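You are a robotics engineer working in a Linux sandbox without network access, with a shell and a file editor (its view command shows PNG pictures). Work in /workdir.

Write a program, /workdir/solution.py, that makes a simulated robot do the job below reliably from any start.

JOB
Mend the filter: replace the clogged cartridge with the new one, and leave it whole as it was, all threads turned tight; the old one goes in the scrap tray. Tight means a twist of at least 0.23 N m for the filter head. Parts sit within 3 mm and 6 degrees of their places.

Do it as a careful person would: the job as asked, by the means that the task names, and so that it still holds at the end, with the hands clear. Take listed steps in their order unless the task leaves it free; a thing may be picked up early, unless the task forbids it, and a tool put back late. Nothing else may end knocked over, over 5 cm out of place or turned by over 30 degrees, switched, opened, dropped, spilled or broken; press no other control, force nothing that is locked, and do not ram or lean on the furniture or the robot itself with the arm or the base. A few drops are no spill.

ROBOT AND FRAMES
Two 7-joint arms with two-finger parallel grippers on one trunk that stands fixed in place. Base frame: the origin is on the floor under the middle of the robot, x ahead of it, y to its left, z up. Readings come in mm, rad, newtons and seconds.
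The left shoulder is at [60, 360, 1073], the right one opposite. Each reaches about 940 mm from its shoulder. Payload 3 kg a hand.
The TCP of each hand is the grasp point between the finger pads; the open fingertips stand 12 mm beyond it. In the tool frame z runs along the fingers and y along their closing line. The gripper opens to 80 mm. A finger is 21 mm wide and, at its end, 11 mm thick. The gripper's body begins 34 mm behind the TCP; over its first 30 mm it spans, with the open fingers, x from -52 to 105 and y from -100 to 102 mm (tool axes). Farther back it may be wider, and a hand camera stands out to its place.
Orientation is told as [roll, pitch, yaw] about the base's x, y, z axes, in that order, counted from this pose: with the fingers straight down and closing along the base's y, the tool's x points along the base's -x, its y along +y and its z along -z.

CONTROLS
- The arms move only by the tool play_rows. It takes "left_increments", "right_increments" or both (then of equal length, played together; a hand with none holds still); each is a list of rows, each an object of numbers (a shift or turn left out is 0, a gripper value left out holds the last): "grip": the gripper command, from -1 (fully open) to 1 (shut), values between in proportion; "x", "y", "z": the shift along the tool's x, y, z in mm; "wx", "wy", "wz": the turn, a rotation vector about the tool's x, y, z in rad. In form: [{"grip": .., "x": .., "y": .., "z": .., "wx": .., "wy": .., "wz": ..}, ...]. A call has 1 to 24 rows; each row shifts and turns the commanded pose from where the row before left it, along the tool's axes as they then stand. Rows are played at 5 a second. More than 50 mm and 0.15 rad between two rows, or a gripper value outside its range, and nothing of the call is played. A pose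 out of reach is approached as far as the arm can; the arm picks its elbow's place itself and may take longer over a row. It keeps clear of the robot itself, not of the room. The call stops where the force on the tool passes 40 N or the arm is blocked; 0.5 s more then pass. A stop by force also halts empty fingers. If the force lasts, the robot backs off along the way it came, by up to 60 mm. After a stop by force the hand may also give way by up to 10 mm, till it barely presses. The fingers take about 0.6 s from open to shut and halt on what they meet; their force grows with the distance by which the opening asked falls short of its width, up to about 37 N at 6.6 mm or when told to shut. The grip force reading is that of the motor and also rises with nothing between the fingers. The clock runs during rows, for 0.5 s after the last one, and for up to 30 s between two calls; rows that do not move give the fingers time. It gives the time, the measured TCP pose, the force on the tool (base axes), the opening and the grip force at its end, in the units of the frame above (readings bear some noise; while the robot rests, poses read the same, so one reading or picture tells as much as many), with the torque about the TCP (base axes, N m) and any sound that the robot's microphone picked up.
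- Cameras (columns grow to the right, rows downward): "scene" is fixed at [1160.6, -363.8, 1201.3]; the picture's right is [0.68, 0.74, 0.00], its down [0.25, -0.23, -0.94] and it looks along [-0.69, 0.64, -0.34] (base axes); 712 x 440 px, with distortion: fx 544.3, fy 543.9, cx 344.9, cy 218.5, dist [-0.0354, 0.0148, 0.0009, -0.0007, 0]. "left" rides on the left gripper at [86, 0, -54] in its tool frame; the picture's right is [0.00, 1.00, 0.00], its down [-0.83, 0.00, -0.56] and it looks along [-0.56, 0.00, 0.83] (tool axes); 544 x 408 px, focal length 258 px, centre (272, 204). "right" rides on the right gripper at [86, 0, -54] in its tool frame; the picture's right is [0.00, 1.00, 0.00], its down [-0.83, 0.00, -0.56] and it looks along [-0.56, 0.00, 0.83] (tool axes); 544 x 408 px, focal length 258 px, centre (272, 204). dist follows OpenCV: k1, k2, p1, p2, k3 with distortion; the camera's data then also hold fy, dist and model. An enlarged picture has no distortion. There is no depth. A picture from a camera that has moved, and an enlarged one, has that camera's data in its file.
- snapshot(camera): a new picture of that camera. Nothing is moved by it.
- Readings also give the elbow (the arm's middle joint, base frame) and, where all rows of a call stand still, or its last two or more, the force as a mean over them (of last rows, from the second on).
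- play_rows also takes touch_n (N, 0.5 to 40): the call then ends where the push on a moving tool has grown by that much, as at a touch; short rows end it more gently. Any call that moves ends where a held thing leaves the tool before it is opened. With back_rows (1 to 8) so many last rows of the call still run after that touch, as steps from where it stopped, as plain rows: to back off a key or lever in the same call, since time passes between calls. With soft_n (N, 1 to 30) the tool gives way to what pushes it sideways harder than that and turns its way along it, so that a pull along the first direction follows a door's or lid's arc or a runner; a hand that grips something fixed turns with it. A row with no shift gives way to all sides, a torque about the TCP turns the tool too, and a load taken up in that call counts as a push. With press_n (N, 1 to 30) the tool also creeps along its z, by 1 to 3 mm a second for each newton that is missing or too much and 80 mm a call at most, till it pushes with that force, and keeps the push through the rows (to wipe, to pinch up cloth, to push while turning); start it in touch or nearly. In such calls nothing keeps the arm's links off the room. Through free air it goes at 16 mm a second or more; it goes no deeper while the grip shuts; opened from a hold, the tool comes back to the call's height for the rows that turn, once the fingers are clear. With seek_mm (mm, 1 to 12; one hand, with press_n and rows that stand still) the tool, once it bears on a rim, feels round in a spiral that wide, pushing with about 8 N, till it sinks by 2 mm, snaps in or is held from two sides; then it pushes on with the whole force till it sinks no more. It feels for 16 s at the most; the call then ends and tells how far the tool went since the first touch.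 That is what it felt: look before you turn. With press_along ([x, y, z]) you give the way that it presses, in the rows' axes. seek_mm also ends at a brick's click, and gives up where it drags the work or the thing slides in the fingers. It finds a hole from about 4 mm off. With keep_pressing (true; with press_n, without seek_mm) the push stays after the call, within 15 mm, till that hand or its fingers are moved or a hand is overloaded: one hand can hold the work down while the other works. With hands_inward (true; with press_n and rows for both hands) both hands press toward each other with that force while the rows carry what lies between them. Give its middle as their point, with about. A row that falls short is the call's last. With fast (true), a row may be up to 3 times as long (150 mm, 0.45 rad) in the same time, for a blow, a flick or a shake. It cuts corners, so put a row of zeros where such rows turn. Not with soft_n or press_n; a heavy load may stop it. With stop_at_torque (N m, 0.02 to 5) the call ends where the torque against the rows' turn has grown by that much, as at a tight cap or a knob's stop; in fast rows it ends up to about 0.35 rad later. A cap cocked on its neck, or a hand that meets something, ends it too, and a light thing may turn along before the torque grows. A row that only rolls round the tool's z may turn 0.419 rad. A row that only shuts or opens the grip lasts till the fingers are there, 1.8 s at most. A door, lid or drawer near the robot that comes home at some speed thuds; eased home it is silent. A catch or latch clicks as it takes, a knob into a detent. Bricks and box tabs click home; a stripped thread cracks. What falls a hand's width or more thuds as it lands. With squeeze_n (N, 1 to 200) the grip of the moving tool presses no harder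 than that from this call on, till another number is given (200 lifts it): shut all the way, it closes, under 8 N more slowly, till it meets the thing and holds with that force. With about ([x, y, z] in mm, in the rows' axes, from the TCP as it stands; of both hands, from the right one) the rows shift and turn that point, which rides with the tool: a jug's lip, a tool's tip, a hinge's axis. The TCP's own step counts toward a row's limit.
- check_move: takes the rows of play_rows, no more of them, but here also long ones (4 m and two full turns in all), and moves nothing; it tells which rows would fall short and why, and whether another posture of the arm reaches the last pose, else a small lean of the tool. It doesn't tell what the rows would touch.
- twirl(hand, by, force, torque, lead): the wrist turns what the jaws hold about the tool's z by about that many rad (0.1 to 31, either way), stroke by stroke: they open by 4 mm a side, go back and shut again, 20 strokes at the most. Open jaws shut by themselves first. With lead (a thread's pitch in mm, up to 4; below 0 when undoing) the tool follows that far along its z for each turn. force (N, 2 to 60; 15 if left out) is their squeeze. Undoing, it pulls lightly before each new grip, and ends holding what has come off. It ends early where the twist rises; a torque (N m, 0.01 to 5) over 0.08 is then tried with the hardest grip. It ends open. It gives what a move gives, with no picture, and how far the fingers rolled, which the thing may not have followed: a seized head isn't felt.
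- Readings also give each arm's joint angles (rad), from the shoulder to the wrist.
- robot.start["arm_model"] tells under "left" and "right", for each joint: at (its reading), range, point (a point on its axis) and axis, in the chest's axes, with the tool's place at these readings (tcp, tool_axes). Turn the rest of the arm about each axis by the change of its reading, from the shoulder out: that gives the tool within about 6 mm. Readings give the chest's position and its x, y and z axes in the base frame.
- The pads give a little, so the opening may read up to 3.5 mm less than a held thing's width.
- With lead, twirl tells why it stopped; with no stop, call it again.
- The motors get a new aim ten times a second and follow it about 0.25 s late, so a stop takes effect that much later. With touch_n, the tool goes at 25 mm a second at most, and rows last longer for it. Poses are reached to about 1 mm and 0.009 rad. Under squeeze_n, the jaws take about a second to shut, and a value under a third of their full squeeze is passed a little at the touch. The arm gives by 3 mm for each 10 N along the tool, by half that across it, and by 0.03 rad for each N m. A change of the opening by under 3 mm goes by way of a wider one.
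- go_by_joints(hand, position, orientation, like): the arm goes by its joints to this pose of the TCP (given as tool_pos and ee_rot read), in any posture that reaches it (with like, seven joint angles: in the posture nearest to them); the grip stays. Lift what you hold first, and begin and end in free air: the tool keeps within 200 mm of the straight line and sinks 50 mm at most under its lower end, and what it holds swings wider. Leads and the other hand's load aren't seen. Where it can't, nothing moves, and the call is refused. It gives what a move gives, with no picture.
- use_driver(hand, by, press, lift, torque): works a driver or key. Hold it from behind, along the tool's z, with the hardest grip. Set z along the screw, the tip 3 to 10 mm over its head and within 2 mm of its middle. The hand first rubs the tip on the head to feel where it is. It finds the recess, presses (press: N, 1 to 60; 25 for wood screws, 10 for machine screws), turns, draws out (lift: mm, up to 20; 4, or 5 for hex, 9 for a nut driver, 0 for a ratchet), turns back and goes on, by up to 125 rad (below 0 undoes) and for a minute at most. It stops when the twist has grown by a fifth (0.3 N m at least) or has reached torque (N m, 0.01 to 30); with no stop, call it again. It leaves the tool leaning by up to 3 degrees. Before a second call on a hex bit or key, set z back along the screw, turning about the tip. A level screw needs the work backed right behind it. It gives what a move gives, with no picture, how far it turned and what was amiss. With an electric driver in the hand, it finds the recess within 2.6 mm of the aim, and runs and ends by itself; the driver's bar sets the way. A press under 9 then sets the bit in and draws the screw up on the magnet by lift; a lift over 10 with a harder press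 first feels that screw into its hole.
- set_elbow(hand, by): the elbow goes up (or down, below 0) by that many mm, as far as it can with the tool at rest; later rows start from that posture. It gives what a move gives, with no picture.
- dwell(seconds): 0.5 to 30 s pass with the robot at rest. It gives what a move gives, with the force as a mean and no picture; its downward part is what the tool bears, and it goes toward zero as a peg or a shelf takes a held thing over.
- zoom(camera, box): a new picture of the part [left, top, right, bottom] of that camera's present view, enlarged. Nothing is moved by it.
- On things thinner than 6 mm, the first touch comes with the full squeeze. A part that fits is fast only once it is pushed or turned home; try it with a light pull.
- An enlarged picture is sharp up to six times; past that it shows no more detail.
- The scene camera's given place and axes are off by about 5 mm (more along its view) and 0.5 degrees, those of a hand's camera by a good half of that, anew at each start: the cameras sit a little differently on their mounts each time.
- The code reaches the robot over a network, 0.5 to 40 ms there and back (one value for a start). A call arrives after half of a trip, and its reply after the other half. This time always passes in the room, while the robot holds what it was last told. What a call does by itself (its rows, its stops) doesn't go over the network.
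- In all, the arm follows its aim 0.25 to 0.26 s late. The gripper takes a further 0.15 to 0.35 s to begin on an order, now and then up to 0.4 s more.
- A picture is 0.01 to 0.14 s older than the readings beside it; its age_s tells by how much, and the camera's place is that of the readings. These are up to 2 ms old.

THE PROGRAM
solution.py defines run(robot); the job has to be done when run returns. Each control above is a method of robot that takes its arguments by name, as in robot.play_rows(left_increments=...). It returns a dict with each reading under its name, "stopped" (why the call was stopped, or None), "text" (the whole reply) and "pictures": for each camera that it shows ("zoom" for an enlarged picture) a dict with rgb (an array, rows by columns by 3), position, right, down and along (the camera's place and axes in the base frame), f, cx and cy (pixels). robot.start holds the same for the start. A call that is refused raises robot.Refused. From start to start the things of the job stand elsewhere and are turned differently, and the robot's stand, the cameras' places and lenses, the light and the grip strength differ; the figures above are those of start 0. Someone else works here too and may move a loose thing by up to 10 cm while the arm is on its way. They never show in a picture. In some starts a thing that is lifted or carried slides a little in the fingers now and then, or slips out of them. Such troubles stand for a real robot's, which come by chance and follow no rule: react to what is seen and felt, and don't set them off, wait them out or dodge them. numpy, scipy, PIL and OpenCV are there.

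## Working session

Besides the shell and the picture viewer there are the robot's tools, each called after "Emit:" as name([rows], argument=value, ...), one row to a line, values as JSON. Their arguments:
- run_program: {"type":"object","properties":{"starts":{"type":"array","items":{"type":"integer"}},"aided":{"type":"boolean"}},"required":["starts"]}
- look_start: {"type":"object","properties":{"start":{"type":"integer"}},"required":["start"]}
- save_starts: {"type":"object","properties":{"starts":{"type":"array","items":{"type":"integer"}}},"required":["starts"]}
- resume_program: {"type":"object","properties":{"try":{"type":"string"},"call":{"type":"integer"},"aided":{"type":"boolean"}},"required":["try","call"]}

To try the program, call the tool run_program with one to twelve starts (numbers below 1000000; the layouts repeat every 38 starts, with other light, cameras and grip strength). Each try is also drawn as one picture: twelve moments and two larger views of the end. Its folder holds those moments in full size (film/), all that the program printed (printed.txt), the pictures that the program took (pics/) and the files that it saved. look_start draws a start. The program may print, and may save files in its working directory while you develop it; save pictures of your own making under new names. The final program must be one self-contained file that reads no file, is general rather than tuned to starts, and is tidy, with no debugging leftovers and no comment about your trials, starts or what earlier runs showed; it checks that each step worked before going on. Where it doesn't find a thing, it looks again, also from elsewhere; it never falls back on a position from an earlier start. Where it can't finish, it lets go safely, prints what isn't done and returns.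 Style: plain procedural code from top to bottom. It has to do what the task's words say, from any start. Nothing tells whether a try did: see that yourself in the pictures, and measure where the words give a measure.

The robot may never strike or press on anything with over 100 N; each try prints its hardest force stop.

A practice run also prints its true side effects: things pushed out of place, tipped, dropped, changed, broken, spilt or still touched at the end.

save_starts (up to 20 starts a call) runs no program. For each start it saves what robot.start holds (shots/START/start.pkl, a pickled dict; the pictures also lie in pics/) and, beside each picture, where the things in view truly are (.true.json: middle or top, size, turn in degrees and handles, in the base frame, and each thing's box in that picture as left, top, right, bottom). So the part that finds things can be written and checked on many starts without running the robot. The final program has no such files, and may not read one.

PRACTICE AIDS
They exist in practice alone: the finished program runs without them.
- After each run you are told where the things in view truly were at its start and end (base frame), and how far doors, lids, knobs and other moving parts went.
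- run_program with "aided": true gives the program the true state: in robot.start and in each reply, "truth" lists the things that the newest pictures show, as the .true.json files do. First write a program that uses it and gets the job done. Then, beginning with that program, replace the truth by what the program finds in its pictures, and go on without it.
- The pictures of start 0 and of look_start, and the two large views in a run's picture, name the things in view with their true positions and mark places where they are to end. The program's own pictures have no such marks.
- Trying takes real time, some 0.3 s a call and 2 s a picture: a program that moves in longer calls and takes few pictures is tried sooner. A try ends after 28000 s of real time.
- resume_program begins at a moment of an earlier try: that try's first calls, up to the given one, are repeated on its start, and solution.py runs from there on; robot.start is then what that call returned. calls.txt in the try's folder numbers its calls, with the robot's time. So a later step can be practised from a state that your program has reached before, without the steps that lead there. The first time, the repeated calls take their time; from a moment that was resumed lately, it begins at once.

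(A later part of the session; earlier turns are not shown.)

```bash
cd /workdir && cat src/work.py
```

```text
# ---------------------------------------------------------------- taking and putting

def note_hold(st, parts):
    """Remember how these parts sit in the hand."""
    p, R = pose(st, st["out"])
    st["held"] = {name: (R.T @ (q - p), R.T @ Q) for name, (q, Q) in parts.items()}
    st["things"].update(parts)


def seize(st, name, p, R, opening, width):
    """Come down on the part with the tool at this pose, and shut the fingers on it."""
    hand = st["out"]
    jaws(st, hand, opening)
    settle(st, hand, p + 30 * UP, R)
    if move(st, hand, p + 10 * UP, R, 5, touch_n=6):
        raise Trouble(f"the hand met something over the {TITLES[name]}")
    settle(st, hand, p + 10 * UP, R)
    # Astride the pipe, the fingertips find the top of the head.
    astride = opening == 40
    touched = move(st, hand, p - 9 * astride * UP, R, 2, touch_n=4)
    if touched != astride and abs(pose(st, hand)[0][2] - p[2]) > 3:
        raise Trouble(f"the {TITLES[name]} isn't felt where it was seen")
    jaws(st, hand, 0)
    if abs(st["now"][hand + "_opening"] - width) > 4:
        raise Trouble(f"the fingers missed the {TITLES[name]}")
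    (here, axes), (q, Q) = pose(st, hand), st["things"][name]
    shift = axes[:, 1] * ((here - q) @ axes[:, 1]) + astride * (here[2] - p[2]) * UP
    if name in ("filter", "head"):
        Q = upright(wrap(heading(axes) - azimuth(Q[:, 0]), np.pi / 2)) @ Q
    parts = {other: (st["things"][other][0] + shift, st["things"][other][1]) for other in contents(st, name)}
    st.update(opening=opening, width=width)
    note_hold(st, {name: (q + shift, Q), **parts})


def release(st, by):
    st["held"] = {}
    jaws(st, st["out"], st["opening"])
    rise(st, st["out"], by)


def hover(st, name, q, Q):
    """Look at the part from above the place where it is to be taken. True if it hadn't moved."""
    p, R = st["things"][name]
    fly(st, st["out"], at(p + R @ q - 30 * (R @ Q)[:, 2], max(st["counter"] + 130, (p + R @ q)[2] + 68)), R @ Q)
    view = picture(st, st["out"])
    if not locate(st, view, name):
        raise Trouble(f"the {TITLES[name]} isn't where it was")
    before = obstacles(st, [name])
    notice_moves(st, [view, picture(st, "scene")], [other for other in in_sight(st) if other != name])
    return (apart(st["things"][name][0], p) < 10 and abs(st["things"][name][0][2] - p[2]) < 12
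            and np.trace(R.T @ st["things"][name][1]) > 2.9 and np.array_equal(before, obstacles(st, [name])))


def seen_in_hand(st, view, name):
    """The held part's pose in the tool's frame as this view shows it, and whether it shows it well."""
    (p, R), look = pose(st, st["out"]), "pipe" if name in ("filter", "head") else name
    q, Q, share = fit(st, [view], look, *st["things"][name], [3, 3, 4, 0.1, 0.1, 0.05])
    return R.T @ (q - p), R.T @ Q, share > 0.45


def follow_slide(st, name, before, after):
    """Allow for how far the part has slid in the fingers between two looks. True if it has."""
    q, Q = st["held"][name]
    spin = after[1] @ before[1].T
    slid = after[0] + spin @ (q - before[0]), spin @ Q
    by = np.linalg.norm(placed(BALLS[name], *slid) - placed(BALLS[name], q, Q), axis=1).max()
    if not (before[2] and after[2] and by > 2.5):
        return False
    st["held"][name] = slid
    st["things"].update(in_hand(st))
    return True


def carry(st, p, R):
    hand = st["out"]
    poses = [pose(st, hand)]
    for number, (q, Q) in enumerate(route(st, p, R)):
        poses += path(st, hand, poses[-1], [q], Q, 15 if number else 10)[1:]
        if number == 0:
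            poses += poses[-1:]
    play(st, hand, rows_along(poses) + STILL)


def put(st, name, where, base):
    """Carry the held part to one of the goals that where gives, and set it down there by touch."""
    hand, goals = st["out"], where(st, name)
    before = seen_in_hand(st, picture(st, hand), name)
    for arrived in range(5):
        cost, p, R = best_goal(st, hand, pose(st, hand), st["things"][name], st["opening"], goals,
                               obstacles(st, [*st["held"], *base]))
        if cost == np.inf:
            raise Trouble(f"the {TITLES[name]} can't be put down from this hold")
        if arrived and apart(p, pose(st, hand)[0]) < 12 and np.trace(R.T @ pose(st, hand)[1]) > 2.95:
            break
        carry(st, p, R)
        view = picture(st, hand)
        after = seen_in_hand(st, view, name)
        if follow_slide(st, name, before, after):
            before = after
        if base:
            follow_base(st, view, base[0])
            goals = where(st, name)
    else:
        raise Trouble(f"the place for the {TITLES[name]} keeps changing")
    height = pose(st, hand)[0][2]
    nudges = [np.zeros(3)] + [3 * level(k * np.pi / 3) for k in range(6) if "bowl" in base]
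    for nudge in nudges:
        settle(st, hand, at(p + nudge, height), R)
        if not move(st, hand, p + nudge - 10 * UP, R, 3, touch_n=4):
            raise Trouble(f"nothing bears the {TITLES[name]}")
        if pose(st, hand)[0][2] < p[2] + 13:
            break
        height = pose(st, hand)[0][2] + 6
        rise(st, hand, 6)
    else:
        raise Trouble(f"something is in the way of the {TITLES[name]}")
    release(st, 65)
    jaws(st, hand, 80)
    view = picture(st, hand)
    if not locate(st, view, name):
        raise Trouble(f"the {TITLES[name]} isn't where it was put")
    if name in ("old", "new") and "bowl" in base:
        follow_base(st, view, "bowl")


def follow_base(st, view, base):
    """Look again at the bowl or the tray; what stands in the bowl goes with it."""
    inside, before = contents(st, base), st["things"][base][0]
    if not locate(st, view, base):
        raise Trouble(f"the {TITLES[base]} isn't where it was")
    if apart(st["things"][base][0], before) > 8:
        for name in inside:
            st["things"][name] = at(st["things"][base][0], st["things"][name][0][2]), st["things"][name][1]


def shift(st, name, where, base=()):
    """Take a part and put it at one of the goals that where gives, or at a halt on the way there."""
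    for _ in range(4):
        goal, under = where, list(base)
        way = choose_way(st, name, goal(st, name), under) if standing(st, name) or where is in_the_tray else None
        if not way:
            goal, under = out_of_the_way, []
            way = choose_way(st, name, goal(st, name), under)
        if not way:
            raise Trouble(f"there is no way to take the {TITLES[name]}")
        q, Q, opening, width = way
        if hover(st, name, q, Q):
            p, R = st["things"][name]
            if name == "filter" and not st["home"]:
                st["home"] = p, R
            seize(st, name, p + R @ q, R @ Q, opening, width)
            return put(st, name, goal, under)
    raise Trouble(f"the {TITLES[name]} keeps moving")


# ---------------------------------------------------------------- the thread

def take_pipe(st, yaw):
    """Take the head by its pipe, right over the bowl's middle, with the tool at this yaw."""
    p = at(st["things"]["bowl"][0], st["things"]["head"][0][2] + 2.3)
    seize(st, "head", p, attitude(yaw), 40, 24)


def clamp(st, name):
    """One hand holds the bowl from the front, the other the head's pipe from above."""
    things, counter = st["things"], st["counter"]
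    p, R = things[name]
    turner = turners(st, p)[0][1]
    holder = OTHER[turner]
    park(st)
    st["now"] = st["robot"].go_by_joints(hand=holder, position=[410, 80 * SIDE[holder], counter + 120],
                                         orientation=[0, 0.14 - np.pi / 2, 0], like=[1.5, 0.2, -0.45, 2.72, -2.03, 1.23, -3.31])
    st.update(holder=holder, out=turner)
    move(st, holder, at(p - [100, 0, 0], counter + 70), HOLD)
    yaw = easy_yaw(st, turner, p) + wrap(azimuth(R[:, 0]) - easy_yaw(st, turner, p), np.pi)
    if not hover(st, name, np.zeros(3), R.T @ attitude(yaw)):
        raise Trouble("something was moved")
    st["now"] = st["robot"].set_elbow(hand=turner, by=150)
    p = things[name][0]
    grasp = np.array([min(p[0] - 3, st["edge"] + 48), p[1], counter + 44])
    settle(st, holder, grasp - [57, 0, 0], HOLD, 30)
    if move(st, holder, grasp, HOLD, 5, touch_n=8):
        raise Trouble("the holding hand met something")
    settle(st, holder, grasp, HOLD)
    jaws(st, holder, 0)
    if abs(st["now"][holder + "_opening"] - 55) > 3 or not locate(st, picture(st, turner), name):
        raise Trouble("the holding hand missed the bowl")
    p, R = things[name]
    if name == "filter":
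        st["home"] = st["home"] or things["filter"]
        things.update(head=things.pop("filter"), bowl=(p, R), old=(at(p, counter + BOWL_FLOOR + STANDS["old"]), R))
    things["bowl"] = np.array([p[0], pose(st, holder)[0][1], counter + STANDS["bowl"]]), things["bowl"][1]
    take_pipe(st, yaw + wrap(azimuth(R[:, 0]) - yaw, np.pi))


def unclamp(st):
    """The holding hand opens and draws back from the counter."""
    holder = st["holder"]
    jaws(st, holder, 80)
    p, R = pose(st, holder)
    if p[0] > st["edge"] - 30:
        move(st, holder, at([st["edge"] - 30, p[1]], p[2]), R, 15)
        move(st, holder, at([st["edge"] - 55, p[1]], st["counter"] + 74), R)
    move(st, holder, np.array([410, 80 * SIDE[holder], st["counter"] + 120]), HOLD)


def regrip(st):
    """Take the pipe anew, half a turn of the wrist toward the middle of its range."""
    hand = st["out"]
    release(st, 32)
    p, R = pose(st, hand)
    move(st, hand, p, attitude(heading(R) + np.pi))
    take_pipe(st, heading(R) + np.pi)


def twist(st, angle, step, pitch=0, **options):
    """Turn the held head, the undoing way for an angle above 0."""
    count = int(abs(angle) / step) + 1
    row = {"wz": float(-angle / count), "z": float(-angle / count * pitch / 2 / np.pi)}
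    return play(st, st["out"], [row] * count + STILL, **options)


def wrist(st):
    return wrist_turn(st, st["out"], *pose(st, st["out"]))


def torque(st):
    """The twist between the two hands."""
    return (st["now"][st["out"] + "_moment"][2] - st["now"][st["holder"] + "_moment"][2]) / 2


def head_turned(st):
    """How far the head stands turned against the bowl from how it was."""
    return wrap(azimuth(st["things"]["head"][1][:, 0]) - azimuth(st["things"]["bowl"][1][:, 0]))


def thread_left(st):
    """How far the head is over its tight place."""
    return st["things"]["head"][0][2] - st["counter"] - STANDS["filter"]


def undo_thread(st):
    """Turn the head back, stroke by stroke, until it follows a light pull."""
    hand = st["out"]
    for _ in range(12):
        if wrist(st) > 0.7:
            regrip(st)
        twist(st, np.pi / 2 - wrist(st), 0.14, THREAD_PITCH)
        if thread_left(st) > THREAD_DEPTH - 2:
            p, R = pose(st, hand)
            if not move(st, hand, p + 15 * UP, R, 1.5, touch_n=7):
                return
            move(st, hand, p, R, 3)
    raise Trouble("the head doesn't come off")


def set_head_straight(st):
    """Turn the lifted head to stand on the bowl as it did, and lower it."""
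    twist(st, wrap(wrist(st) + 0.03 - head_turned(st)) - wrist(st), 0.14)
    p, R = pose(st, st["out"])
    move(st, st["out"], p - 25 * UP, R, 2, touch_n=4)


def tighten_thread(st):
    """Seat the head and turn it down until it is tight. True if it went all the way."""
    play(st, st["out"], STILL, press_n=6, seek_mm=5)
    for _ in range(60):
        if torque(st) < 0.12:
            if wrist(st) < -1.3:
                regrip(st)
            twist(st, max(-1.6, -1.6 - wrist(st)), 0.075, press_n=4, stop_at_torque=0.17)
        else:
            twist(st, -0.03, 0.02)
        if torque(st) > TIGHT:
            return thread_left(st) < 3.5
    raise Trouble("the head doesn't get tight")


def unscrew(st, name):
    clamp(st, name)
    undo_thread(st)
    unclamp(st)
    put(st, "head", out_of_the_way, [])


def screw_on(st):
    clamp(st, "head")
    for attempt in range(3):
        if attempt or abs(head_turned(st)) > 0.12:
            undo_thread(st)
            set_head_straight(st)
        if tighten_thread(st) and (abs(head_turned(st)) < 0.09 or attempt == 2):
            break
    else:
        raise Trouble("the head binds before it is down")
    release(st, 65)
    jaws(st, st["out"], 80)
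    things = st["things"]
    things["filter"] = at(things.pop("bowl")[0], st["counter"] + STANDS["filter"]), things.pop("head")[1]
    del things["new"]
    unclamp(st)


# ---------------------------------------------------------------- the job

def at_home(st):
    (p, R), (_, q, Q) = st["things"]["filter"], back_home(st, "filter")[0]
    return apart(p, q) < 2 + st["homings"] and np.trace(R.T @ Q) > 1 + 2 * np.cos(0.05 + 0.02 * st["homings"])


def advance(st):
    """Do the next step of the job. False when none is left."""
    things = st["things"]
    whole, mended = "filter" in things, "new" not in things
    if whole and not mended:
        if not standing(st, "filter") or not turners(st, things["filter"][0]):
            shift(st, "filter", at_the_edge)
        elif len(st["calibrated"]) < 2:
            calibrate(st, OTHER[st["calibrated"][0]])
        else:
            unscrew(st, "filter")
    elif capped(st):
        if not turners(st, things["head"][0]):
            shift(st, "head", out_of_the_way)
        elif "new" in contents(st, "bowl"):
            screw_on(st)
        else:
            unscrew(st, "head")
    elif "old" in things and not binned(st):
        shift(st, "old", in_the_tray, ["tray"])
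    elif not whole:
        if not standing(st, "bowl") or not turners(st, things["bowl"][0]):
            shift(st, "bowl", at_the_edge)
        elif "new" not in contents(st, "bowl"):
            shift(st, "new", in_the_bowl, ["bowl"])
        else:
            shift(st, "head", on_the_bowl, ["bowl", "new"])
    elif not at_home(st):
        st["homings"] += 1
        shift(st, "filter", back_home)
    else:
        return False
    return True


def let_go(st):
    """Put down whatever is held, and take the hands off everything."""
    hand = st["out"]
    if st["held"] and not st["holder"]:
        try:
            put(st, next(iter(st["held"])), out_of_the_way, [])
        except (Trouble, st["robot"].Refused):
            if st["held"]:
                p, R = pose(st, hand)
                move(st, hand, at(p, st["counter"] + 12), R, 3, touch_n=4)
    elif st["held"]:
        p, R = pose(st, hand)
        move(st, hand, at(p, st["counter"] + 12), R, 3, touch_n=4)
    st["held"] = {}
    if hand:
        jaws(st, hand, st["now"][hand + "_opening"] + 18)
        rise(st, hand, max(0, st["counter"] + TRAVEL_HEIGHT - pose(st, hand)[0][2]))
        jaws(st, hand, 80)
    if st["holder"]:
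        unclamp(st)


def look_over(st):
    """Find every part anew."""
    for name in sorted(st["things"], key=lambda name: name != "head"):
        if name in in_sight(st):
            find(st, name)


def left_undone(st):
    things = st["things"]
    if st["bare"] is None or "new" in things:
        return "the cartridge is not replaced" if "head" not in things else "the filter is still open"
    return "the filter is not back in its place" if binned(st) else "the old cartridge is not in the scrap tray"


def run(robot):
    st = dict(robot=robot, now=robot.start, mount={camera: np.zeros(6) for camera in ("scene", *SIDE)}, calibrated=[],
              counter=None, edge=None, bare=None, views=[], things={}, home=None, homings=0,
              out=None, holder=None, held={}, opening=80, width=0)
    done, unsure, troubles = False, False, 0
    for _ in range(50):
        try:
            if unsure:
                let_go(st)
            if st["bare"] is None:
                survey(st)
            elif unsure:
                look_over(st)
            unsure = False
            if not advance(st):
                look_over(st)
                done = not advance(st)
        except (Trouble, robot.Refused) as trouble:
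            print("Looking again, since", trouble)
            unsure, troubles = True, troubles + 1
        if done or troubles > 8:
            break
    try:
        if not done:
            print("Not done:", left_undone(st))
            let_go(st)
        park(st)
    except (Trouble, robot.Refused) as trouble:
        print("The hands are not parked, since", trouble)
```

```bash
cd /workdir && cat src/plan.py
```

```text
# ---------------------------------------------------------------- planning

def hand_balls(opening):
    """The gripper, its camera and the wrist as points in the tool's frame."""
    half = opening / 2
    boxes = [((-10.5, 10.5), (half, half + 11), (-7, 12)), ((-10.5, 10.5), (half, half + 26), (-34, -12)),
             ((-25, 25), (0, 102), (-60, -34)), ((-32, 32), (0, 102), (-85, -60)), ((-52, -30), (0, 16), (-80, -46)),
             ((73, 110), (0, 13), (-80, -46)), ((30, 80), (0, 0), (-95, -66)), ((-50, 50), (0, 95), (-130, -105))]
    points = np.vstack([block(*box, 26) for box in boxes])
    return np.pad(np.vstack([points, points * [1, -1, 1]]), ((0, 0), (0, 1)))


HAND = {opening: hand_balls(opening) for opening in (40, 62, 80)}
HOLD = attitude(0, np.pi / 2 - 0.14)
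EVERY_YAW = np.arange(16) * np.pi / 8
LEANS = (0, 0.25, 0.5, 0.79, -0.25, -0.5, -0.79)


def placed(balls, p, R):
    balls = np.asarray(balls, float)
    return np.c_[p + balls[:, :3] @ R.T, balls[:, 3]]


def obstacles(st, skip):
    """The counter, as one huge ball, and all parts but these."""
    counter = [[st["edge"] + 1e6, 0, st["counter"] - 1e6, 1e6]]
    return np.vstack([counter] + [placed(BALLS[name], *st["things"][name]) for name in st["things"] if name not in skip])


def gaps(moving, fixed):
    """How far each moving ball is beside each fixed one, and how far above it."""
    radii = moving[:, 3:] + fixed[:, 3]
    return cdist(moving[:, :2], fixed[:, :2]) - radii, moving[:, 2:3] - fixed[:, 2] - radii


def room(moving, fixed):
    return np.maximum(*gaps(moving, fixed)).min()


def standing(st, name):
    return tilt(st["things"][name][1]) < 0.35


def contents(st, name):
    """The cartridges that stand in this part."""
    things = st["things"]
    return [other for other in ("old", "new") if name == "bowl" and name in things and other in things
            and standing(st, other) and apart(things[other][0], things["bowl"][0]) < 12]


def capped(st):
    """Whether the head sits on the bowl, not screwed tight."""
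    return "head" in st["things"] and "head" not in st["held"] and st["things"]["head"][0][2] > st["counter"] + 110


def binned(st):
    (p, R), cartridge = st["things"]["tray"], placed(CARTRIDGE, *st["things"]["old"])
    return (abs((cartridge[:, :3] - p) @ R) < [52, 32, 80]).all()


def strain(st, hand, p, R, opening, fixed):
    """What speaks against this pose of the tool; infinite where it can't be taken."""
    wrist, lean = wrist_turn(st, hand, p, R), np.pi - tilt(R)
    if abs(wrist) > WRIST_RANGE or lean > 1.2 or abs(R[2, 1]) > 0.3:
        return np.inf
    far = max(stretch(st, hand, p + z * UP, R) for z in (0, 70))
    gap = room(placed(HAND[opening], p, R), fixed) if far < REACH else 0
    if gap < 3:
        return np.inf
    outward = R[:, 2] @ level(azimuth(p - shoulder(st, hand)))
    return (3 * max(0, 16 - gap) + 25 * lean - 10 * outward + 0.3 * max(0, far - 675)
            + 2 * abs(wrist - 0.78 * SIDE[hand]) + 15 * max(0, abs(wrist) - 2))


def ways_to_take(name, R):
    """The ways to take a part with these axes, in its own frame.

    Each is a cost, the tool's place and axes, the opening to come with and the width then held.
    """
    if name in ("filter", "head"):
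        yaws = azimuth(R[:, 0]) + np.arange(4) * np.pi / 2
        ways = [(0, 2.3, yaw, 40, 24) for yaw in yaws[::2]] + [(25, 2, yaw, 80, 68) for yaw in yaws[1::2]]
    elif name == "bowl":
        ways = [(0, 36, yaw, 80, 53) for yaw in EVERY_YAW]
    else:
        yaws = EVERY_YAW if tilt(R) < 0.35 else azimuth(R[:, 2]) + np.array([0, np.pi])
        ways = [(0, 39, yaw, 62, 41.5) for yaw in yaws]
    return [(cost, z * UP, R.T @ attitude(yaw, lean), opening, width)
            for cost, z, yaw, opening, width in ways for lean in (LEANS[:1] if name == "bowl" else LEANS)]


def best_goal(st, hand, tool, part, opening, goals, fixed):
    """The cheapest goal for a part that the tool holds so: its cost and the tool's pose there."""
    options = []
    for cost, p, R in goals:
        spin = R @ part[1].T
        q, Q = p + spin @ (tool[0] - part[0]), spin @ tool[1]
        cost += strain(st, hand, q, Q, opening, fixed) + 0.02 * apart(q, tool[0]) + 3 * (3 - np.trace(spin)) ** 0.5
        options.append((cost, q, Q))
    return min(options, key=lambda option: option[0], default=(np.inf, None, None))


def reachable(st, hand, poses):
    """Ask the arm whether it can come down to each of these poses in turn."""
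    course, high = [pose(st, hand)], st["counter"] + 150
    for p, R in poses:
        course += path(st, hand, course[-1], [at(p, max(high, p[2]))], R, 1000, 1.0)[1:] + [(p, R)]
    return "every row is in reach" in st["robot"].check_move(**{hand + "_increments": rows_along(course)})["text"]


def choose_way(st, name, goals, base):
    """The hand and the way to take the part that suit both where it is and one of the goals; or None."""
    p, R = st["things"][name]
    load = [name, *contents(st, name)]
    here = obstacles(st, load + (["bowl"] if name in contents(st, "bowl") else []))
    there = obstacles(st, load + base)
    options = []
    for hand in st["calibrated"]:
        for cost, q, Q, opening, width in ways_to_take(name, R):
            tool = p + R @ q, R @ Q
            cost += strain(st, hand, *tool, opening, here) + 5 * (hand != st["out"])
            if cost < np.inf:
                more, *end = best_goal(st, hand, tool, (p, R), opening, goals, there)
                options.append((cost + more, hand, (q, Q, opening, width), [tool, end]))
    for cost, hand, way, poses in sorted(options, key=lambda option: option[0])[:8]:
        if cost < np.inf:
            use(st, hand)
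            if reachable(st, hand, poses):
                return way
    return None


def route(st, p, R):
    """Poses that carry the held part low over the counter, round or over the rest, to above this pose."""
    hand, start = st["out"], pose(st, st["out"])
    moving = np.vstack([HAND[st["opening"]]] + [placed(BALLS[name], *st["held"][name]) for name in st["held"]])
    fixed = obstacles(st, st["held"])
    detours = st["bare"][(st["bare"][:, 0] > st["edge"] + 45) & (st["bare"][:, 0] < st["edge"] + 260)][::17]
    detours = detours[apart(detours, start[0]) + apart(detours, p) < apart(start[0], p) + 120]
    options = []
    for corners in [[p]] + [[at(detour, p[2]), p] for detour in detours]:
        poses = path(st, hand, (at(start[0], p[2]), start[1]), corners, R, 14)
        places = np.array([q for q, _ in poses])
        unknown = cdist(places[:, :2], st["bare"][:, :2]).min(1) > 25
        heights = []
        for (q, Q), doubt in zip(poses, unknown):
            beside, above = gaps(placed(moving, q, Q), fixed)
            above[:, 0] -= 2 + 50 * doubt
            heights.append(q[2] + (15 - above[beside < 14]).max())
        heights = maximum_filter1d(heights, 3)
        poses = [(at(q, z), Q) for (q, Q), z in zip(poses, heights)]
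        cost = np.sum(10 + 0.3 * (heights - p[2]) + np.maximum(0, st["edge"] + 60 - places[:, 0]))
        options.append((cost + sum(5 * max(0, stretch(st, hand, *tool) - REACH) for tool in poses), poses))
    return min(options, key=lambda option: option[0])[1]


def turners(st, p):
    """The hands that can turn the head at p while the other holds the bowl, each with a cost."""
    if not 39 < p[0] - st["edge"] < 55:
        return []
    fixed = obstacles(st, ["filter", "head", "bowl", *contents(st, "bowl")])[1:]
    gap = min(room(placed(HAND[80], at(p, st["counter"] + 44), HOLD), fixed),
              room(placed(BALLS["filter"], at(p, st["counter"] + STANDS["filter"]), upright(0)), fixed))
    far = {hand: stretch(st, hand, at(p, st["counter"] + 180), attitude(0)) for hand in SIDE}
    return sorted((3 * max(0, 30 - gap) + 2 * max(0, max(far.values()) - 680) + 0.15 * abs(p[1] - 40 * SIDE[hand]), hand)
                  for hand in SIDE if gap > 4 and far[hand] < REACH + 4 and -205 < p[1] * SIDE[hand] < 105)


# Goals for a part are lists of a cost, a place and axes.

def at_the_edge(st, name):
    places = [np.array([st["edge"] + 47, y, st["counter"] + STANDS[name]]) for y in range(-190, 191, 10)]
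    places = [(turners(st, p)[0][0] + 0.05 * apart(p, st["things"][name][0]), p) for p in places
              if turners(st, p) and apart(st["bare"], p).min() < 10]
    yaw = azimuth(st["things"][name][1][:, 0])
    return [(cost, p, upright(yaw + more)) for cost, p in sorted(places, key=lambda place: place[0])[:8]
            for more in EVERY_YAW[::2]]


def out_of_the_way(st, name):
    """Bare places near the part, clear of the other things and of the ways that the cartridges go."""
    things, load = st["things"], [name, *contents(st, name)]
    spots = st["bare"][(st["bare"][:, 0] > st["edge"] + 55) & (st["bare"][:, 0] < st["edge"] + 240)]
    fixed = obstacles(st, load)[1:]
    gap = (cdist(spots[:, :2], fixed[:, :2]) - fixed[:, 3]).min(1)
    cost = 0.1 * apart(spots, things[name][0]) + np.maximum(0, 85 - gap) + 0.3 * np.maximum(0, st["edge"] + 90 - spots[:, 0])
    cost += 0.5 * np.maximum(0, [stretch(st, st["out"] or "left", spot + 90 * UP, attitude(0)) - 670 for spot in spots])
    if name == "head":
        ways = np.vstack([np.linspace(things["bowl"][0], things[end][0], 30) for end in ("tray", "new")])
        cost += 0.4 * np.maximum(0, 70 - cdist(spots[:, :2], ways[:, :2]).min(1))
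    cost[gap < 40] = np.inf
    yaw = azimuth(things["bowl" if name == "head" else name][1][:, 0])
    goals = []
    for _ in range(5):
        best = cost.argmin()
        goals += [(cost[best] + 4 * abs(wrap(more)) * (name == "head"), spots[best] + STANDS[name] * UP, upright(yaw + more))
                  for more in EVERY_YAW]
        cost[apart(spots, spots[best]) < 50] = np.inf
    return goals


def in_the_tray(st, name):
    p, R = st["things"]["tray"]
    return [(abs(x) / 3, at(p + x * R[:, 0], st["counter"] + TRAY_FLOOR + STANDS[name]), upright(yaw))
            for x in (0, -30, 30) for yaw in EVERY_YAW]


def in_the_bowl(st, name):
    return [(0, at(st["things"]["bowl"][0], st["counter"] + BOWL_FLOOR + STANDS[name]), upright(yaw)) for yaw in EVERY_YAW]


def on_the_bowl(st, name):
    p, R = st["things"]["bowl"]
    return [(0, at(p, st["counter"] + STANDS["filter"] + THREAD_DEPTH), upright(azimuth(R[:, 0]) + 0.03))]


def back_home(st, name):
    """Where the filter stood, or the nearest place to that with room for it."""
    p, R = st["home"]
    fixed = obstacles(st, [name])[1:]
    places = [p] + sorted(st["bare"][st["bare"][:, 0] > st["edge"] + 40], key=lambda place: apart(place, p))
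    return [(0, next(at(q, p[2]) for q in places if room(placed(BALLS[name], at(q, p[2]), R), fixed) > 2), R)]
```

```bash
cd /workdir && cat src/find.py; cat src/dev.py; cat ed.py
```

```text
# ---------------------------------------------------------------- finding things

def picture(st, camera):
    return prepare(st["robot"].snapshot(camera=camera)["pictures"][camera], camera)


def look_from(st, hand, p, height, swing):
    """A picture from above p, or from as near there as the arm reaches."""
    p, R = at(p, st["counter"] + height), attitude(easy_yaw(st, hand, p) + swing * SIDE[hand])
    while stretch(st, hand, p, R) > REACH - 8:
        p -= 5 * level(azimuth(p - shoulder(st, hand)))
    use(st, hand)
    fly(st, hand, p, R)
    return picture(st, hand)


def nearest_hand(st, p, hands):
    return min(hands, key=lambda hand: apart(p, shoulder(st, hand)))


def floor_under(st, name, p):
    """The height of what a part at p stands on."""
    things = st["things"]
    if name in ("old", "new") and "bowl" in things and apart(p, things["bowl"][0]) < 15:
        return st["counter"] + BOWL_FLOOR
    in_tray = name != "tray" and (abs((p - things["tray"][0]) @ things["tray"][1])[:2] < [60, 40]).all()
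    return st["counter"] + TRAY_FLOOR * in_tray


def sighting(st, view, name, span):
    """The part's pose in this view, where it was last seen or else within span of there; or None."""
    last_p, last_R = st["things"][name]
    found = [(0, None, None)]

    def consider(rest, p, R, trust):
        look, height, _, slack, lean, certain = rest
        p, R, share = fit(st, [view], look, at(p, floor_under(st, name, p) + height), R, [10, 10, slack, lean, lean, 0.2])
        found.append((share + trust - certain, p, R))

    rest = min(RESTS[name], key=lambda rest: abs(st["counter"] + rest[1] - last_p[2]) + 50 * abs(tilt(rest[2][0]) - tilt(last_R)))
    consider(rest, last_p, upright(azimuth(last_R[:, 0])) if tilt(rest[2][0]) < 0.1 else last_R, 0.15)
    if span and found[-1][0] < 0.15:
        for rest in RESTS[name]:
            for _, p, R in guesses(st, [view], rest[0], [st["counter"] + rest[1]], rest[2], last_p, span)[:4]:
                consider(rest, p, R, 0)
    _, p, R = max(found, key=lambda entry: entry[0])
    if p is None:
        return None
    spin = azimuth((R.T @ last_R)[:, 0])
    return p, R @ upright(spin if name in ("bowl", "old", "new") else np.pi * round(spin / np.pi))


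def locate(st, view, name, span=130):
    """Bring the part's pose up to date from this view. True if it was found."""
    found = sighting(st, view, name, span)
    if found:
        st["things"][name] = found
    return bool(found)


def in_sight(st):
    """The parts that are neither held nor hidden under the head."""
    hidden = ["bowl", *contents(st, "bowl")] if capped(st) else []
    return [name for name in st["things"] if name not in hidden and name not in st["held"]]


def notice_moves(st, views, names):
    """Check that these parts are still where they were, and follow any that has been moved."""
    for name in names:
        if not any(sighting(st, view, name, 0) for view in views):
            for view in views:
                found = sighting(st, view, name, 130)
                if found and apart(found[0], st["things"][name][0]) > 15:
                    st["things"][name] = found
                    break


def find(st, name):
    """Look at the part from above; if it isn't there, look from other sides and all along the counter."""
    last = st["things"][name][0]
    looks = [(last, 195, 0.78, 130), (last, 260, -0.8, 200), (last, 300, 2.3, 300)]
    looks += [(np.array([st["edge"] + 30, y, 0]), 350, 0.78, 550) for y in (0, -300, 300)]
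    for place, height, swing, span in looks:
        view = look_from(st, nearest_hand(st, place, st["calibrated"]), place, height, swing)
        if locate(st, view, name, span):
            return view
    raise Trouble(f"the {TITLES[name]} is nowhere to be seen")


def first_sight(st):
    """Roughly where the counter's top and the three things are."""
    views = [prepare(shot, camera) for camera, shot in st["robot"].start["pictures"].items()]
    for y in (250, 50, -150, None):
        middle, span = np.array([750, 0, 0]), 500
        trays = guesses(st, views, "tray", np.arange(600, 1000, 15), ANY_YAW[::3], middle, span)
        counter = trays[0][1][2] - STANDS["tray"] if trays else 0
        bowls = guesses(st, views, "bowl", counter + np.arange(9, 70, 10), [upright(0)], middle, span)
        news = guesses(st, views, "new", counter + np.arange(20, 81, 10), [upright(0)], middle, span)
        if trays and bowls and news:
            st["counter"] = np.median([counter, bowls[0][1][2] - STANDS["bowl"], news[0][1][2] - STANDS["new"]])
            for name, found in (("tray", trays), ("filter", bowls), ("new", news)):
                st["things"][name] = at(found[0][1], st["counter"] + STANDS[name]), found[0][2]
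            return
        if y is not None:
            hand = "left" if y > 100 else "right"
            move(st, hand, np.array([480, y + 150 * SIDE[hand], 1200]), attitude(0))
            views += [picture(st, hand), picture(st, "scene")]
    raise Trouble("the filter, the new cartridge and the scrap tray can't all be seen")


def feel_counter(st, hand):
    """Touch the top of the filter's pipe with shut fingers, to learn the counter's height."""
    p = st["things"]["filter"][0] + 24 * UP
    yaw = azimuth(p - shoulder(st, hand))
    lean = next((lean for lean in np.arange(0, 0.8, 0.1) if stretch(st, hand, p, attitude(yaw, lean)) < REACH), 0.8)
    fly(st, hand, p + 50 * UP, attitude(yaw, lean))
    jaws(st, hand, 0)
    touched = move(st, hand, p - 20 * UP, attitude(yaw, lean), 2, touch_n=4)
    top = pose(st, hand)[0][2] - 12 - 5 * lean
    rise(st, hand, 50)
    jaws(st, hand, 80)
    if not touched:
        raise Trouble("the filter isn't felt where it was seen")
    st["counter"] = top - 12 - STANDS["filter"]


def calibrate(st, hand):
    """Look at the filter's pipe from three sides, to learn how this hand's camera sits."""
    for _ in range(5):
        st["mount"][hand] = np.zeros(6)
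        middle = st["things"]["filter"][0]
        views = [look_from(st, hand, middle, TRAVEL_HEIGHT, swing) for swing in (2.1, 0, -2.1)]
        found = guesses(st, views, "pipe", middle[2] + np.arange(-30, 31, 6), ANY_YAW, middle, 140)
        if not found:
            break
        p, R, share = fit(st, views, "pipe", *found[0][1:], [10, 10, 10, 0.005, 0.005, 0.2], calibrate=True)
        yaw = azimuth(st["things"]["filter"][1][:, 0])
        st["things"]["filter"] = p, upright(yaw + wrap(azimuth(R[:, 0]) - yaw, np.pi))
        if share < 0.58 or apart(p, middle) > 40:
            continue
        if not st["calibrated"]:
            st["counter"] = p[2] - STANDS["filter"]
            feel_counter(st, hand)
        p, R, share = fit(st, views, "pipe", at(p, st["counter"] + STANDS["filter"]), st["things"]["filter"][1],
                          [10, 10, 0.2, 0.005, 0.005, 0.2], calibrate=True)
        if share > 0.58:
            st["things"]["filter"] = p, R
            st["calibrated"].append(hand)
            return views
    raise Trouble("the filter's head can't be made out")


def counter_colour(st, view, points):
    """Saturation and brightness at these points of the counter; not a number outside the picture."""
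    pixels, _ = project(view, points, st["mount"][view["name"]])
    return [map_coordinates(view["hsv"][..., k], pixels.T[::-1], order=1, cval=np.nan) for k in (1, 2)]


def front_edge(st, view, p):
    """Where the pale counter begins, seen from above it near p."""
    xs = np.arange(p[0] - 330, p[0] + 40)
    points = np.array([(x, p[1] + y, st["counter"]) for y in range(-120, 121, 15) for x in xs])
    value = counter_colour(st, view, points)[1].reshape(-1, len(xs))
    sharp, broad = (np.median(np.nan_to_num(np.roll(value, -k, 1) - np.roll(value, k, 1))[:, 12:-12], 0) for k in (2, 12))
    if (sharp + broad).max() < 0.3:
        raise Trouble("the counter's edge can't be made out")
    return xs[12:-12][(sharp + broad).argmax()]


def bare_places(st, views):
    """Places on the counter with nothing round them but parts of the job."""
    xs, ys = st["edge"] + np.arange(10, 450, 10), np.arange(-600, 601, 10)
    cells = np.array([(x, y, st["counter"]) for x in xs for y in ys])
    colours = [counter_colour(st, view, cells) for view in views]
    bare = np.any([(saturation < 0.2) & (value > 0.55) for saturation, value in colours], 0)
    parts = obstacles(st, [])[1:]
    bare |= (cdist(cells[:, :2], parts[:, :2]) - parts[:, 3]).min(1) < 25
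    return cells[binary_erosion(bare.reshape(len(xs), -1), np.ones((7, 7)), border_value=1).ravel()]


def survey(st):
    """Learn the counter and where everything stands on it."""
    if not st["calibrated"]:
        first_sight(st)
        for hand in SIDE:
            st["out"] = hand
            park(st)
        st["views"] = calibrate(st, nearest_hand(st, st["things"]["filter"][0], SIDE))
    hand, place = st["calibrated"][0], st["things"]["filter"][0] - [25, 0, 0]
    for _ in range(2):
        st["views"].append(look_from(st, hand, place, 280, -0.8))
        st["edge"] = front_edge(st, st["views"][-1], place)
        place = np.array([st["edge"] + 50, np.clip(place[1], -80, 80), 0])
    st["views"] += [find(st, "new"), find(st, "tray")]
    park(st)
    scene = picture(st, "scene")
    fit(st, [scene], "tray", *st["things"]["tray"], np.full(6, 1e-3), calibrate=True)
    st["bare"] = bare_places(st, st["views"] + [scene])


# ======== development wrapper (not part of the final program)
import sys, time, pickle, traceback, functools
NAMES = {'filter bowl': 'bowl', 'filter head': 'head', 'clogged cartridge': 'old', 'new cartridge': 'new', 'scrap tray': 'tray'}
DEV = dict(T={}, log=[], depth=0, st=None)
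np.set_printoptions(precision=1, suppress=True, linewidth=200)
def dprint(*a):
    st = DEV['st']
    print(f"{st['now']['clock']:6.1f}" if st else '', ' ' * DEV['depth'], *a, file=DEV['f'], flush=True)
def absorb(r):
    DEV['seen'] = set()
    for t in r.get('truth') or []:
        if t['name'] in NAMES:
            k = NAMES[t['name']]; DEV['T'][k] = t; DEV['seen'].add(k)
def err(name, p, R):
    k = 'head' if name == 'filter' else name
    if k not in DEV['T']: return f"{p}"
    t = DEV['T'][k]; c = np.array(t['centre'], float)
    e = p - (22 * R[:, 2] if k == 'head' else 0) - c
    y = f" dyaw {np.degrees(wrap(azimuth(R[:, 0]) - np.radians(t['yaw']), np.pi)):.1f}" if k in ('head', 'tray') else ''
    flag = ' <<<<' if np.linalg.norm(e) > 4 and k in DEV['seen'] else ''
    return f"{p} err {e}{y} tilt {np.degrees(tilt(R)):.0f}/{t['tilt']}{'' if k in DEV['seen'] else ' (stale)'}{flag}"
def picture(st, camera):
    r = st['robot'].snapshot(camera=camera); absorb(r); pic = r['pictures'][camera]
    DEV['log'].append(dict(camera=camera, pic=pic, truth=r.get('truth'), things=dict(st['things']), held=dict(st['held']), mount=dict(st['mount']),
                           counter=st['counter'], edge=st['edge'], caller=[f.name for f in traceback.extract_stack() if f.name not in ('inner',)][-4:-1], clock=st['now']['clock']))
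    v = prepare(pic, camera); v['n'] = len(DEV['log']) - 1
    return v
def traced(fname, after=None, before=None):
    f = globals()[fname]
    @functools.wraps(f)
    def inner(st, *a, **k):
        DEV['st'] = st; t0 = time.process_time()
        if before: dprint(fname, before(st, *a, **k)); DEV['depth'] += 1
        try: r = f(st, *a, **k)
        except Exception as e:
            if not getattr(e, 'told', 0): dprint('!!', fname, repr(e)); e.told = 1
            raise
        finally:
            if before: DEV['depth'] -= 1
        if after:
            s = after(st, r, *a, **k); dt = time.process_time() - t0
            if s is not None: dprint(fname, s, f'[{dt:.0f}s]' if dt > 2.5 and not before else '')
        return r
    globals()[fname] = inner
def tool(st, h=None):
    h = h or st['out']; p, R = pose(st, h)
    return f"{h[0]} {p} yaw {heading(R):.2f} lean {np.pi - tilt(R):.2f} w {st['now'][h + '_opening']}"
_fit = fit
def fit(*a, **k):
    r = _fit(*a, **k); DEV.setdefault('shares', []).append(round(float(r[2]), 2)); return r
_sighting = sighting
def sighting(*a, **k):
    DEV['shares'] = []; return _sighting(*a, **k)
traced('locate', lambda st, r, view, name, span=130: f"#{view.get('n')} {name} " + (err(name, *st['things'][name]) if r else 'NOT FOUND') + f" {DEV['shares']}")
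_nm = notice_moves
def notice_moves(st, views, names):
    b = dict(st['things']); _nm(st, views, names)
    for n in names:
        if b[n] is not st['things'][n]: dprint('NOTICED', n, b[n][0], '->', err(n, *st['things'][n]))
traced('first_sight', lambda st, r: f"counter {st['counter']} " + ' | '.join(n + ' ' + err(n, *t) for n, t in st['things'].items()))
traced('calibrate', lambda st, r, hand: f"{hand} counter {st['counter']:.1f} mount {st['mount'][hand][:3]} {np.degrees(st['mount'][hand][3:])} {err('filter', *st['things']['filter'])} {DEV['shares'][-2:]}")
traced('front_edge', lambda st, r, *a: r)
traced('survey', lambda st, r: f"bare {len(st['bare'])} scene {st['mount']['scene'][:3]}", lambda st: '')
traced('shift', None, lambda st, name, where, base=(): f"{name} {where.__name__}")
traced('choose_way', lambda st, r, name, *a: None if r else f"{name} NONE")
traced('reachable', lambda st, r, hand, poses: None if r else f"NO {hand} {[(p, round(heading(R), 2), round(np.pi - tilt(R), 2)) for p, R in poses]}")
traced('seize', lambda st, r, name, p, *a: None if st['holder'] and abs(pose(st, st['out'])[0][2] - p[2]) < 2 else f"{name} {tool(st)} dz {pose(st, st['out'])[0][2] - p[2]:.1f}")
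traced('route', lambda st, r, p, R: f"to {p} n {len(r)} z {[int(q[2] - p[2]) for q, _ in r[::3]]}")
_fs = follow_slide
def follow_slide(st, name, before, after):
    r = _fs(st, name, before, after)
    dprint(f"slide #{len(DEV['log']) - 1}", name, err(name, *st['things'][name]), before[2], after[2], after[0] - before[0], np.degrees(Rotation.from_matrix(after[1] @ before[1].T).as_rotvec()), 'SLID' * r)
    return r
_release = release
def release(st, by):
    if by > 40: dprint('release', tool(st), [f"{n} {st['things'][n][0]}" for n in st['held']])
    _release(st, by)
traced('clamp', lambda st, r, name: tool(st, st['holder']) + f" elbows {np.linalg.norm(np.subtract(st['now']['left_elbow'], st['now']['right_elbow'])):.0f}", lambda st, name: name)
traced('undo_thread', lambda st, r: f"{tool(st)} turned {np.degrees(head_turned(st)):.0f}", lambda st: '')
traced('tighten_thread', lambda st, r: f"{r} elbows {np.linalg.norm(np.subtract(st['now']['left_elbow'], st['now']['right_elbow'])):.0f} torque {torque(st):.2f} z {st['things']['head'][0][2]:.1f} turned {np.degrees(head_turned(st)):.1f}", lambda st: f"turned {np.degrees(head_turned(st)):.1f} z {st['things']['head'][0][2]:.1f}")
traced('twist', lambda st, r, angle, step, pitch=0, **k: None if pitch or (abs(torque(st)) < 0.1 and not r) or abs(angle) < 0.05 else f"{angle:.2f} {r} T {torque(st):.2f} turned {np.degrees(head_turned(st)):.1f} z {st['things']['head'][0][2]:.1f}")
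traced('look_over', None, lambda st: '')
traced('let_go', None, lambda st: '')
_play = play
def play(st, hand, rows, **o):
    try: r = _play(st, hand, rows, **o)
    finally:
        n = st['now']; tot = {k: round(sum(x.get(k, 0) for x in rows), 2) for k in ('x', 'y', 'z', 'wz', 'grip')}
        print(n['clock'], hand, len(rows), {k: v for k, v in tot.items() if v}, o or '', *[f"| {h[0]} {n[h+'_tool_pos']} {n[h+'_ee_rot'][2]} F{n.get(h+'_mean force', n[h+'_force'])} M{n[h+'_moment']} w{n[h+'_opening']} e{np.array(n[h+'_elbow']).round()} q7 {n[h+'_joint angles'][6]}" for h in SIDE if h == hand or st['holder']], (n['stopped'] or '')[:90], file=DEV['v'], flush=True)
    snd = [l for l in st['now']['text'].split('\n') if 'sound' in l or 'heard' in l]
    if snd: dprint('SOUND', snd)
    if r and 'as was asked' not in st['now']['stopped']: dprint('STOP', st['now']['stopped'][:120])
    if 'seek_mm' in o: dprint('seek', tool(st), f"turned {np.degrees(head_turned(st)):.1f}")
    return r
_run = run
def run(robot):
    DEV['f'] = open('out.txt', 'w'); DEV['v'] = open('verbose.txt', 'w'); absorb(robot.start)
    try: _run(robot)
    except Exception:
        traceback.print_exc(file=DEV['f']); print('CRASH', traceback.format_exc()[-300:])
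    finally:
        dprint('END cpu', round(time.process_time()), 'pics', len(DEV['log']), ' | '.join(f"{k} {t['centre']} y{t['yaw']} t{t['tilt']}" for k, t in DEV['T'].items()))
        pickle.dump(DEV['log'], open('log.pkl', 'wb'))
def edit(f,*pairs):
    f='/workdir/src/'+f+'.py'; s=open(f).read()
    for a,b in pairs:
        assert s.count(a)==1,(f,a,s.count(a)); s=s.replace(a,b)
    open(f,'w').write(s)
def between(f,a,b,new):
    f='/workdir/src/'+f+'.py'; s=open(f).read(); i=s.index(a); j=s.index(b,i) if b else len(s); open(f,'w').write(s[:i]+new+s[j:])
```

```bash
cd /workdir && cat src/vis.py; ls runs; ls runs/*018* ; nproc
```

```text
# ---------------------------------------------------------------- seeing

def prepare(picture, name):
    """A picture with its colours balanced against the pale counter."""
    rgb = cv2.GaussianBlur(picture["rgb"].astype(np.float32), (0, 0), 0.6)
    focal, centre = picture["f"], np.array([picture["cx"], picture["cy"]])
    if "dist" in picture:
        lens = np.array([[focal, 0, centre[0]], [0, focal, centre[1]], [0, 0, 1]])
        rgb = cv2.undistort(rgb, lens, np.array(picture["dist"], float))
    darkest = rgb.min(2)
    pale = (darkest >= np.percentile(darkest, 60)) & (rgb.max(2) < 252)
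    white = np.median(rgb[pale], 0) if pale.any() else np.float32(255)
    return dict(name=name, hsv=cv2.cvtColor(rgb / white, cv2.COLOR_RGB2HSV), focal=focal, centre=centre - 0.5,
                place=np.array(picture["position"], float),
                axes=np.column_stack([picture[k] for k in ("right", "down", "along")]))


def project(view, points, mount):
    """Pixels of the points, and pixels to the mm there. mount corrects the camera's place and axes."""
    local = ((points - view["place"]) @ view["axes"] - mount[:3]) @ turn(mount[3:])
    scale = view["focal"] / np.maximum(local[..., 2], 1)
    return view["centre"] + local[..., :2] * scale[..., None], scale


def in_frame(view, pixels):
    return ((pixels > 1) & (pixels < np.array(view["hsv"].shape[1::-1]) - 2)).all(-1)


def colour_mask(view, look):
    hue, saturation, value = cv2.split(view["hsv"])
    low, high = LOOKS[look]["hue"]
    mask = ((hue - low) % 360 < high - low) & (saturation > 0.33) & (value > 0.08)
    return mask.astype(np.float32)


def patchiness(view, sums, points, radius, mount):
    """How much more of the colour lies at each point than around it."""
    pixels, scale = project(view, points, mount)
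    limit = np.array(sums.shape[::-1]) - 1

    def box(half):
        half = np.maximum(half * scale, 1)[:, None]
        (x0, y0), (x1, y1) = (np.clip(np.rint(pixels + 0.5 + s * half), 0, limit).astype(int).T for s in (-1, 1))
        return sums[y1, x1] - sums[y0, x1] - sums[y1, x0] + sums[y0, x0], (x1 - x0) * (y1 - y0) + 1.0

    (core, core_area), (near, near_area), (far, far_area) = (box(k * radius) for k in (0.7, 1.1, 1.7))
    return np.maximum(core / core_area - (far - near) / (far_area - near_area + 1), 0) * in_frame(view, pixels)


def guesses(st, views, look, heights, attitudes, middle, span):
    """The likeliest few poses within span of middle, each with its score."""
    radius = LOOKS[look]["radius"]
    grid = block(*[(m - span, m + span) for m in middle[:2]], (0, 0), radius / 2.5)
    sums = [cv2.integral(colour_mask(view, look)) for view in views]
    found = []
    for z in heights:
        for R in attitudes:
            score = sum(np.sqrt(patchiness(view, s, grid + z * UP + R @ patch, radius, st["mount"][view["name"]]))
                        for view, s in zip(views, sums) for patch in LOOKS[look]["patches"])
            for _ in range(3):
                best = score.argmax()
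                found.append((score[best] / len(LOOKS[look]["patches"]), grid[best] + z * UP, R))
                score[apart(grid, grid[best]) < 3 * radius] = 0
    return sorted((guess for guess in found if guess[0] > 0.2), key=lambda guess: -guess[0])[:6]


def trace(view, mask, look, p, R, mount, reach):
    """Points of the shape's outline, each with the nearest edge of the colour across the outline."""
    shape = LOOKS[look]["shape"]
    pixels, _ = project(view, p + shape @ R.T, mount)
    first = cv2.convexHull(pixels.astype(np.float32), returnPoints=False)[:, 0]
    second = np.roll(first, -1)
    sides = pixels[second] - pixels[first]
    ends = np.cumsum(np.r_[0, np.linalg.norm(sides, axis=1)])
    index, share = np.divmod(np.interp((np.arange(160) + 0.5) * ends[-1] / 160, ends, np.arange(len(ends))), 1)
    index = index.astype(int)
    points = shape[first[index]] * (1 - share[:, None]) + shape[second[index]] * share[:, None]
    outward = sides[index][:, ::-1] * [1, -1] / np.diff(ends)[index, None]
    axis, low, high = LOOKS[look]["bare"]
    coloured = (points[:, axis] <= low) | (points[:, axis] >= high)
    points, outward = points[coloured], outward[coloured]
    pixels, scale = project(view, p + points @ R.T, mount)
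    offsets = np.linspace(-1, 1, 33) * np.maximum(reach * scale, 2.0)[:, None]
    probes = pixels[:, None] + offsets[..., None] * outward[:, None]
    inside = map_coordinates(mask, [probes[..., 1], probes[..., 0]], order=1, mode="nearest") - 0.5
    falls = (inside[:, :-1] > 0) & (inside[:, 1:] <= 0)
    rows, nearest = np.arange(len(points)), np.where(falls, abs(offsets[:, :-1]), np.inf).argmin(1)
    seen = falls[rows, nearest] & in_frame(view, pixels)
    before, after = inside[rows, nearest], inside[rows, nearest + 1]
    part = (before / np.maximum(before - after, 1e-6))[:, None]
    edges = probes[rows, nearest] * (1 - part) + probes[rows, nearest + 1] * part
    return points[seen], outward[seen], edges[seen], seen.mean() if len(seen) else 0.0


def fit(st, views, look, p, R, slack, calibrate=False):
    """Lay the shape's outline on the pictures. slack says how far the pose may be off (mm and rad).

    Returns the pose and the share of the outline that was found. With calibrate, the views are all
    from one camera, whose mount is corrected along with the pose.
    """
    masks = [cv2.GaussianBlur(colour_mask(view, look), (0, 0), 0.8) for view in views]
    slack = np.r_[slack, [2.5, 2.5, 5, 0.006, 0.006, 0.006] if calibrate else []]
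    x = np.zeros(len(slack))

    def unpack(x):
        change = x * slack
        mounts = [change[6:] if calibrate else st["mount"][view["name"]] for view in views]
        return p + change[:3], turn(change[3:6]) @ R, mounts

    def misfit(x, traces, reach):
        q, Q, mounts = unpack(x)
        terms = [x]
        for view, mount, (points, outward, edges, _) in zip(views, mounts, traces):
            pixels, scale = project(view, q + points @ Q.T, mount)
            error = ((pixels - edges) * outward).sum(1) / np.maximum(scale, 1)
            terms.append(np.arctan(error * 3 / reach) * reach / 3)
        return np.concatenate(terms)

    for reach in np.geomspace(6 + LOOKS[look]["radius"] / 2, 1.2, 7):
        q, Q, mounts = unpack(x)
        traces = [trace(view, mask, look, q, Q, mount, reach) for view, mask, mount in zip(views, masks, mounts)]
        x = least_squares(misfit, x, args=(traces, reach), max_nfev=6).x
    q, Q, mounts = unpack(x)
    if calibrate:
        st["mount"][views[0]["name"]] = mounts[0]
    return q, Q, np.mean([t[3] for t in traces])
003_start0
004_start0
005_start0
006_start3
007_start3
008_start3
009_start3
010_start2
011_start3
012_start4
012_start5
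012_start6
012_start7
012_start8
012_start9
013_start10
013_start12
013_start13
013_start14
013_start15
013_start16
013_start17
013_start18
013_start19
013_start20
014_start0
014_start21
015_start0
015_start21
016_start21
017_start0
018_start0
018_start21
runs/018_start0:
calls.txt
film
film.png
log.pkl
out.txt
pics
printed.txt
solution.py
verbose.txt

runs/018_start21:
calls.txt
film
film.png
log.pkl
out.txt
pics
printed.txt
solution.py
verbose.txt
2
```

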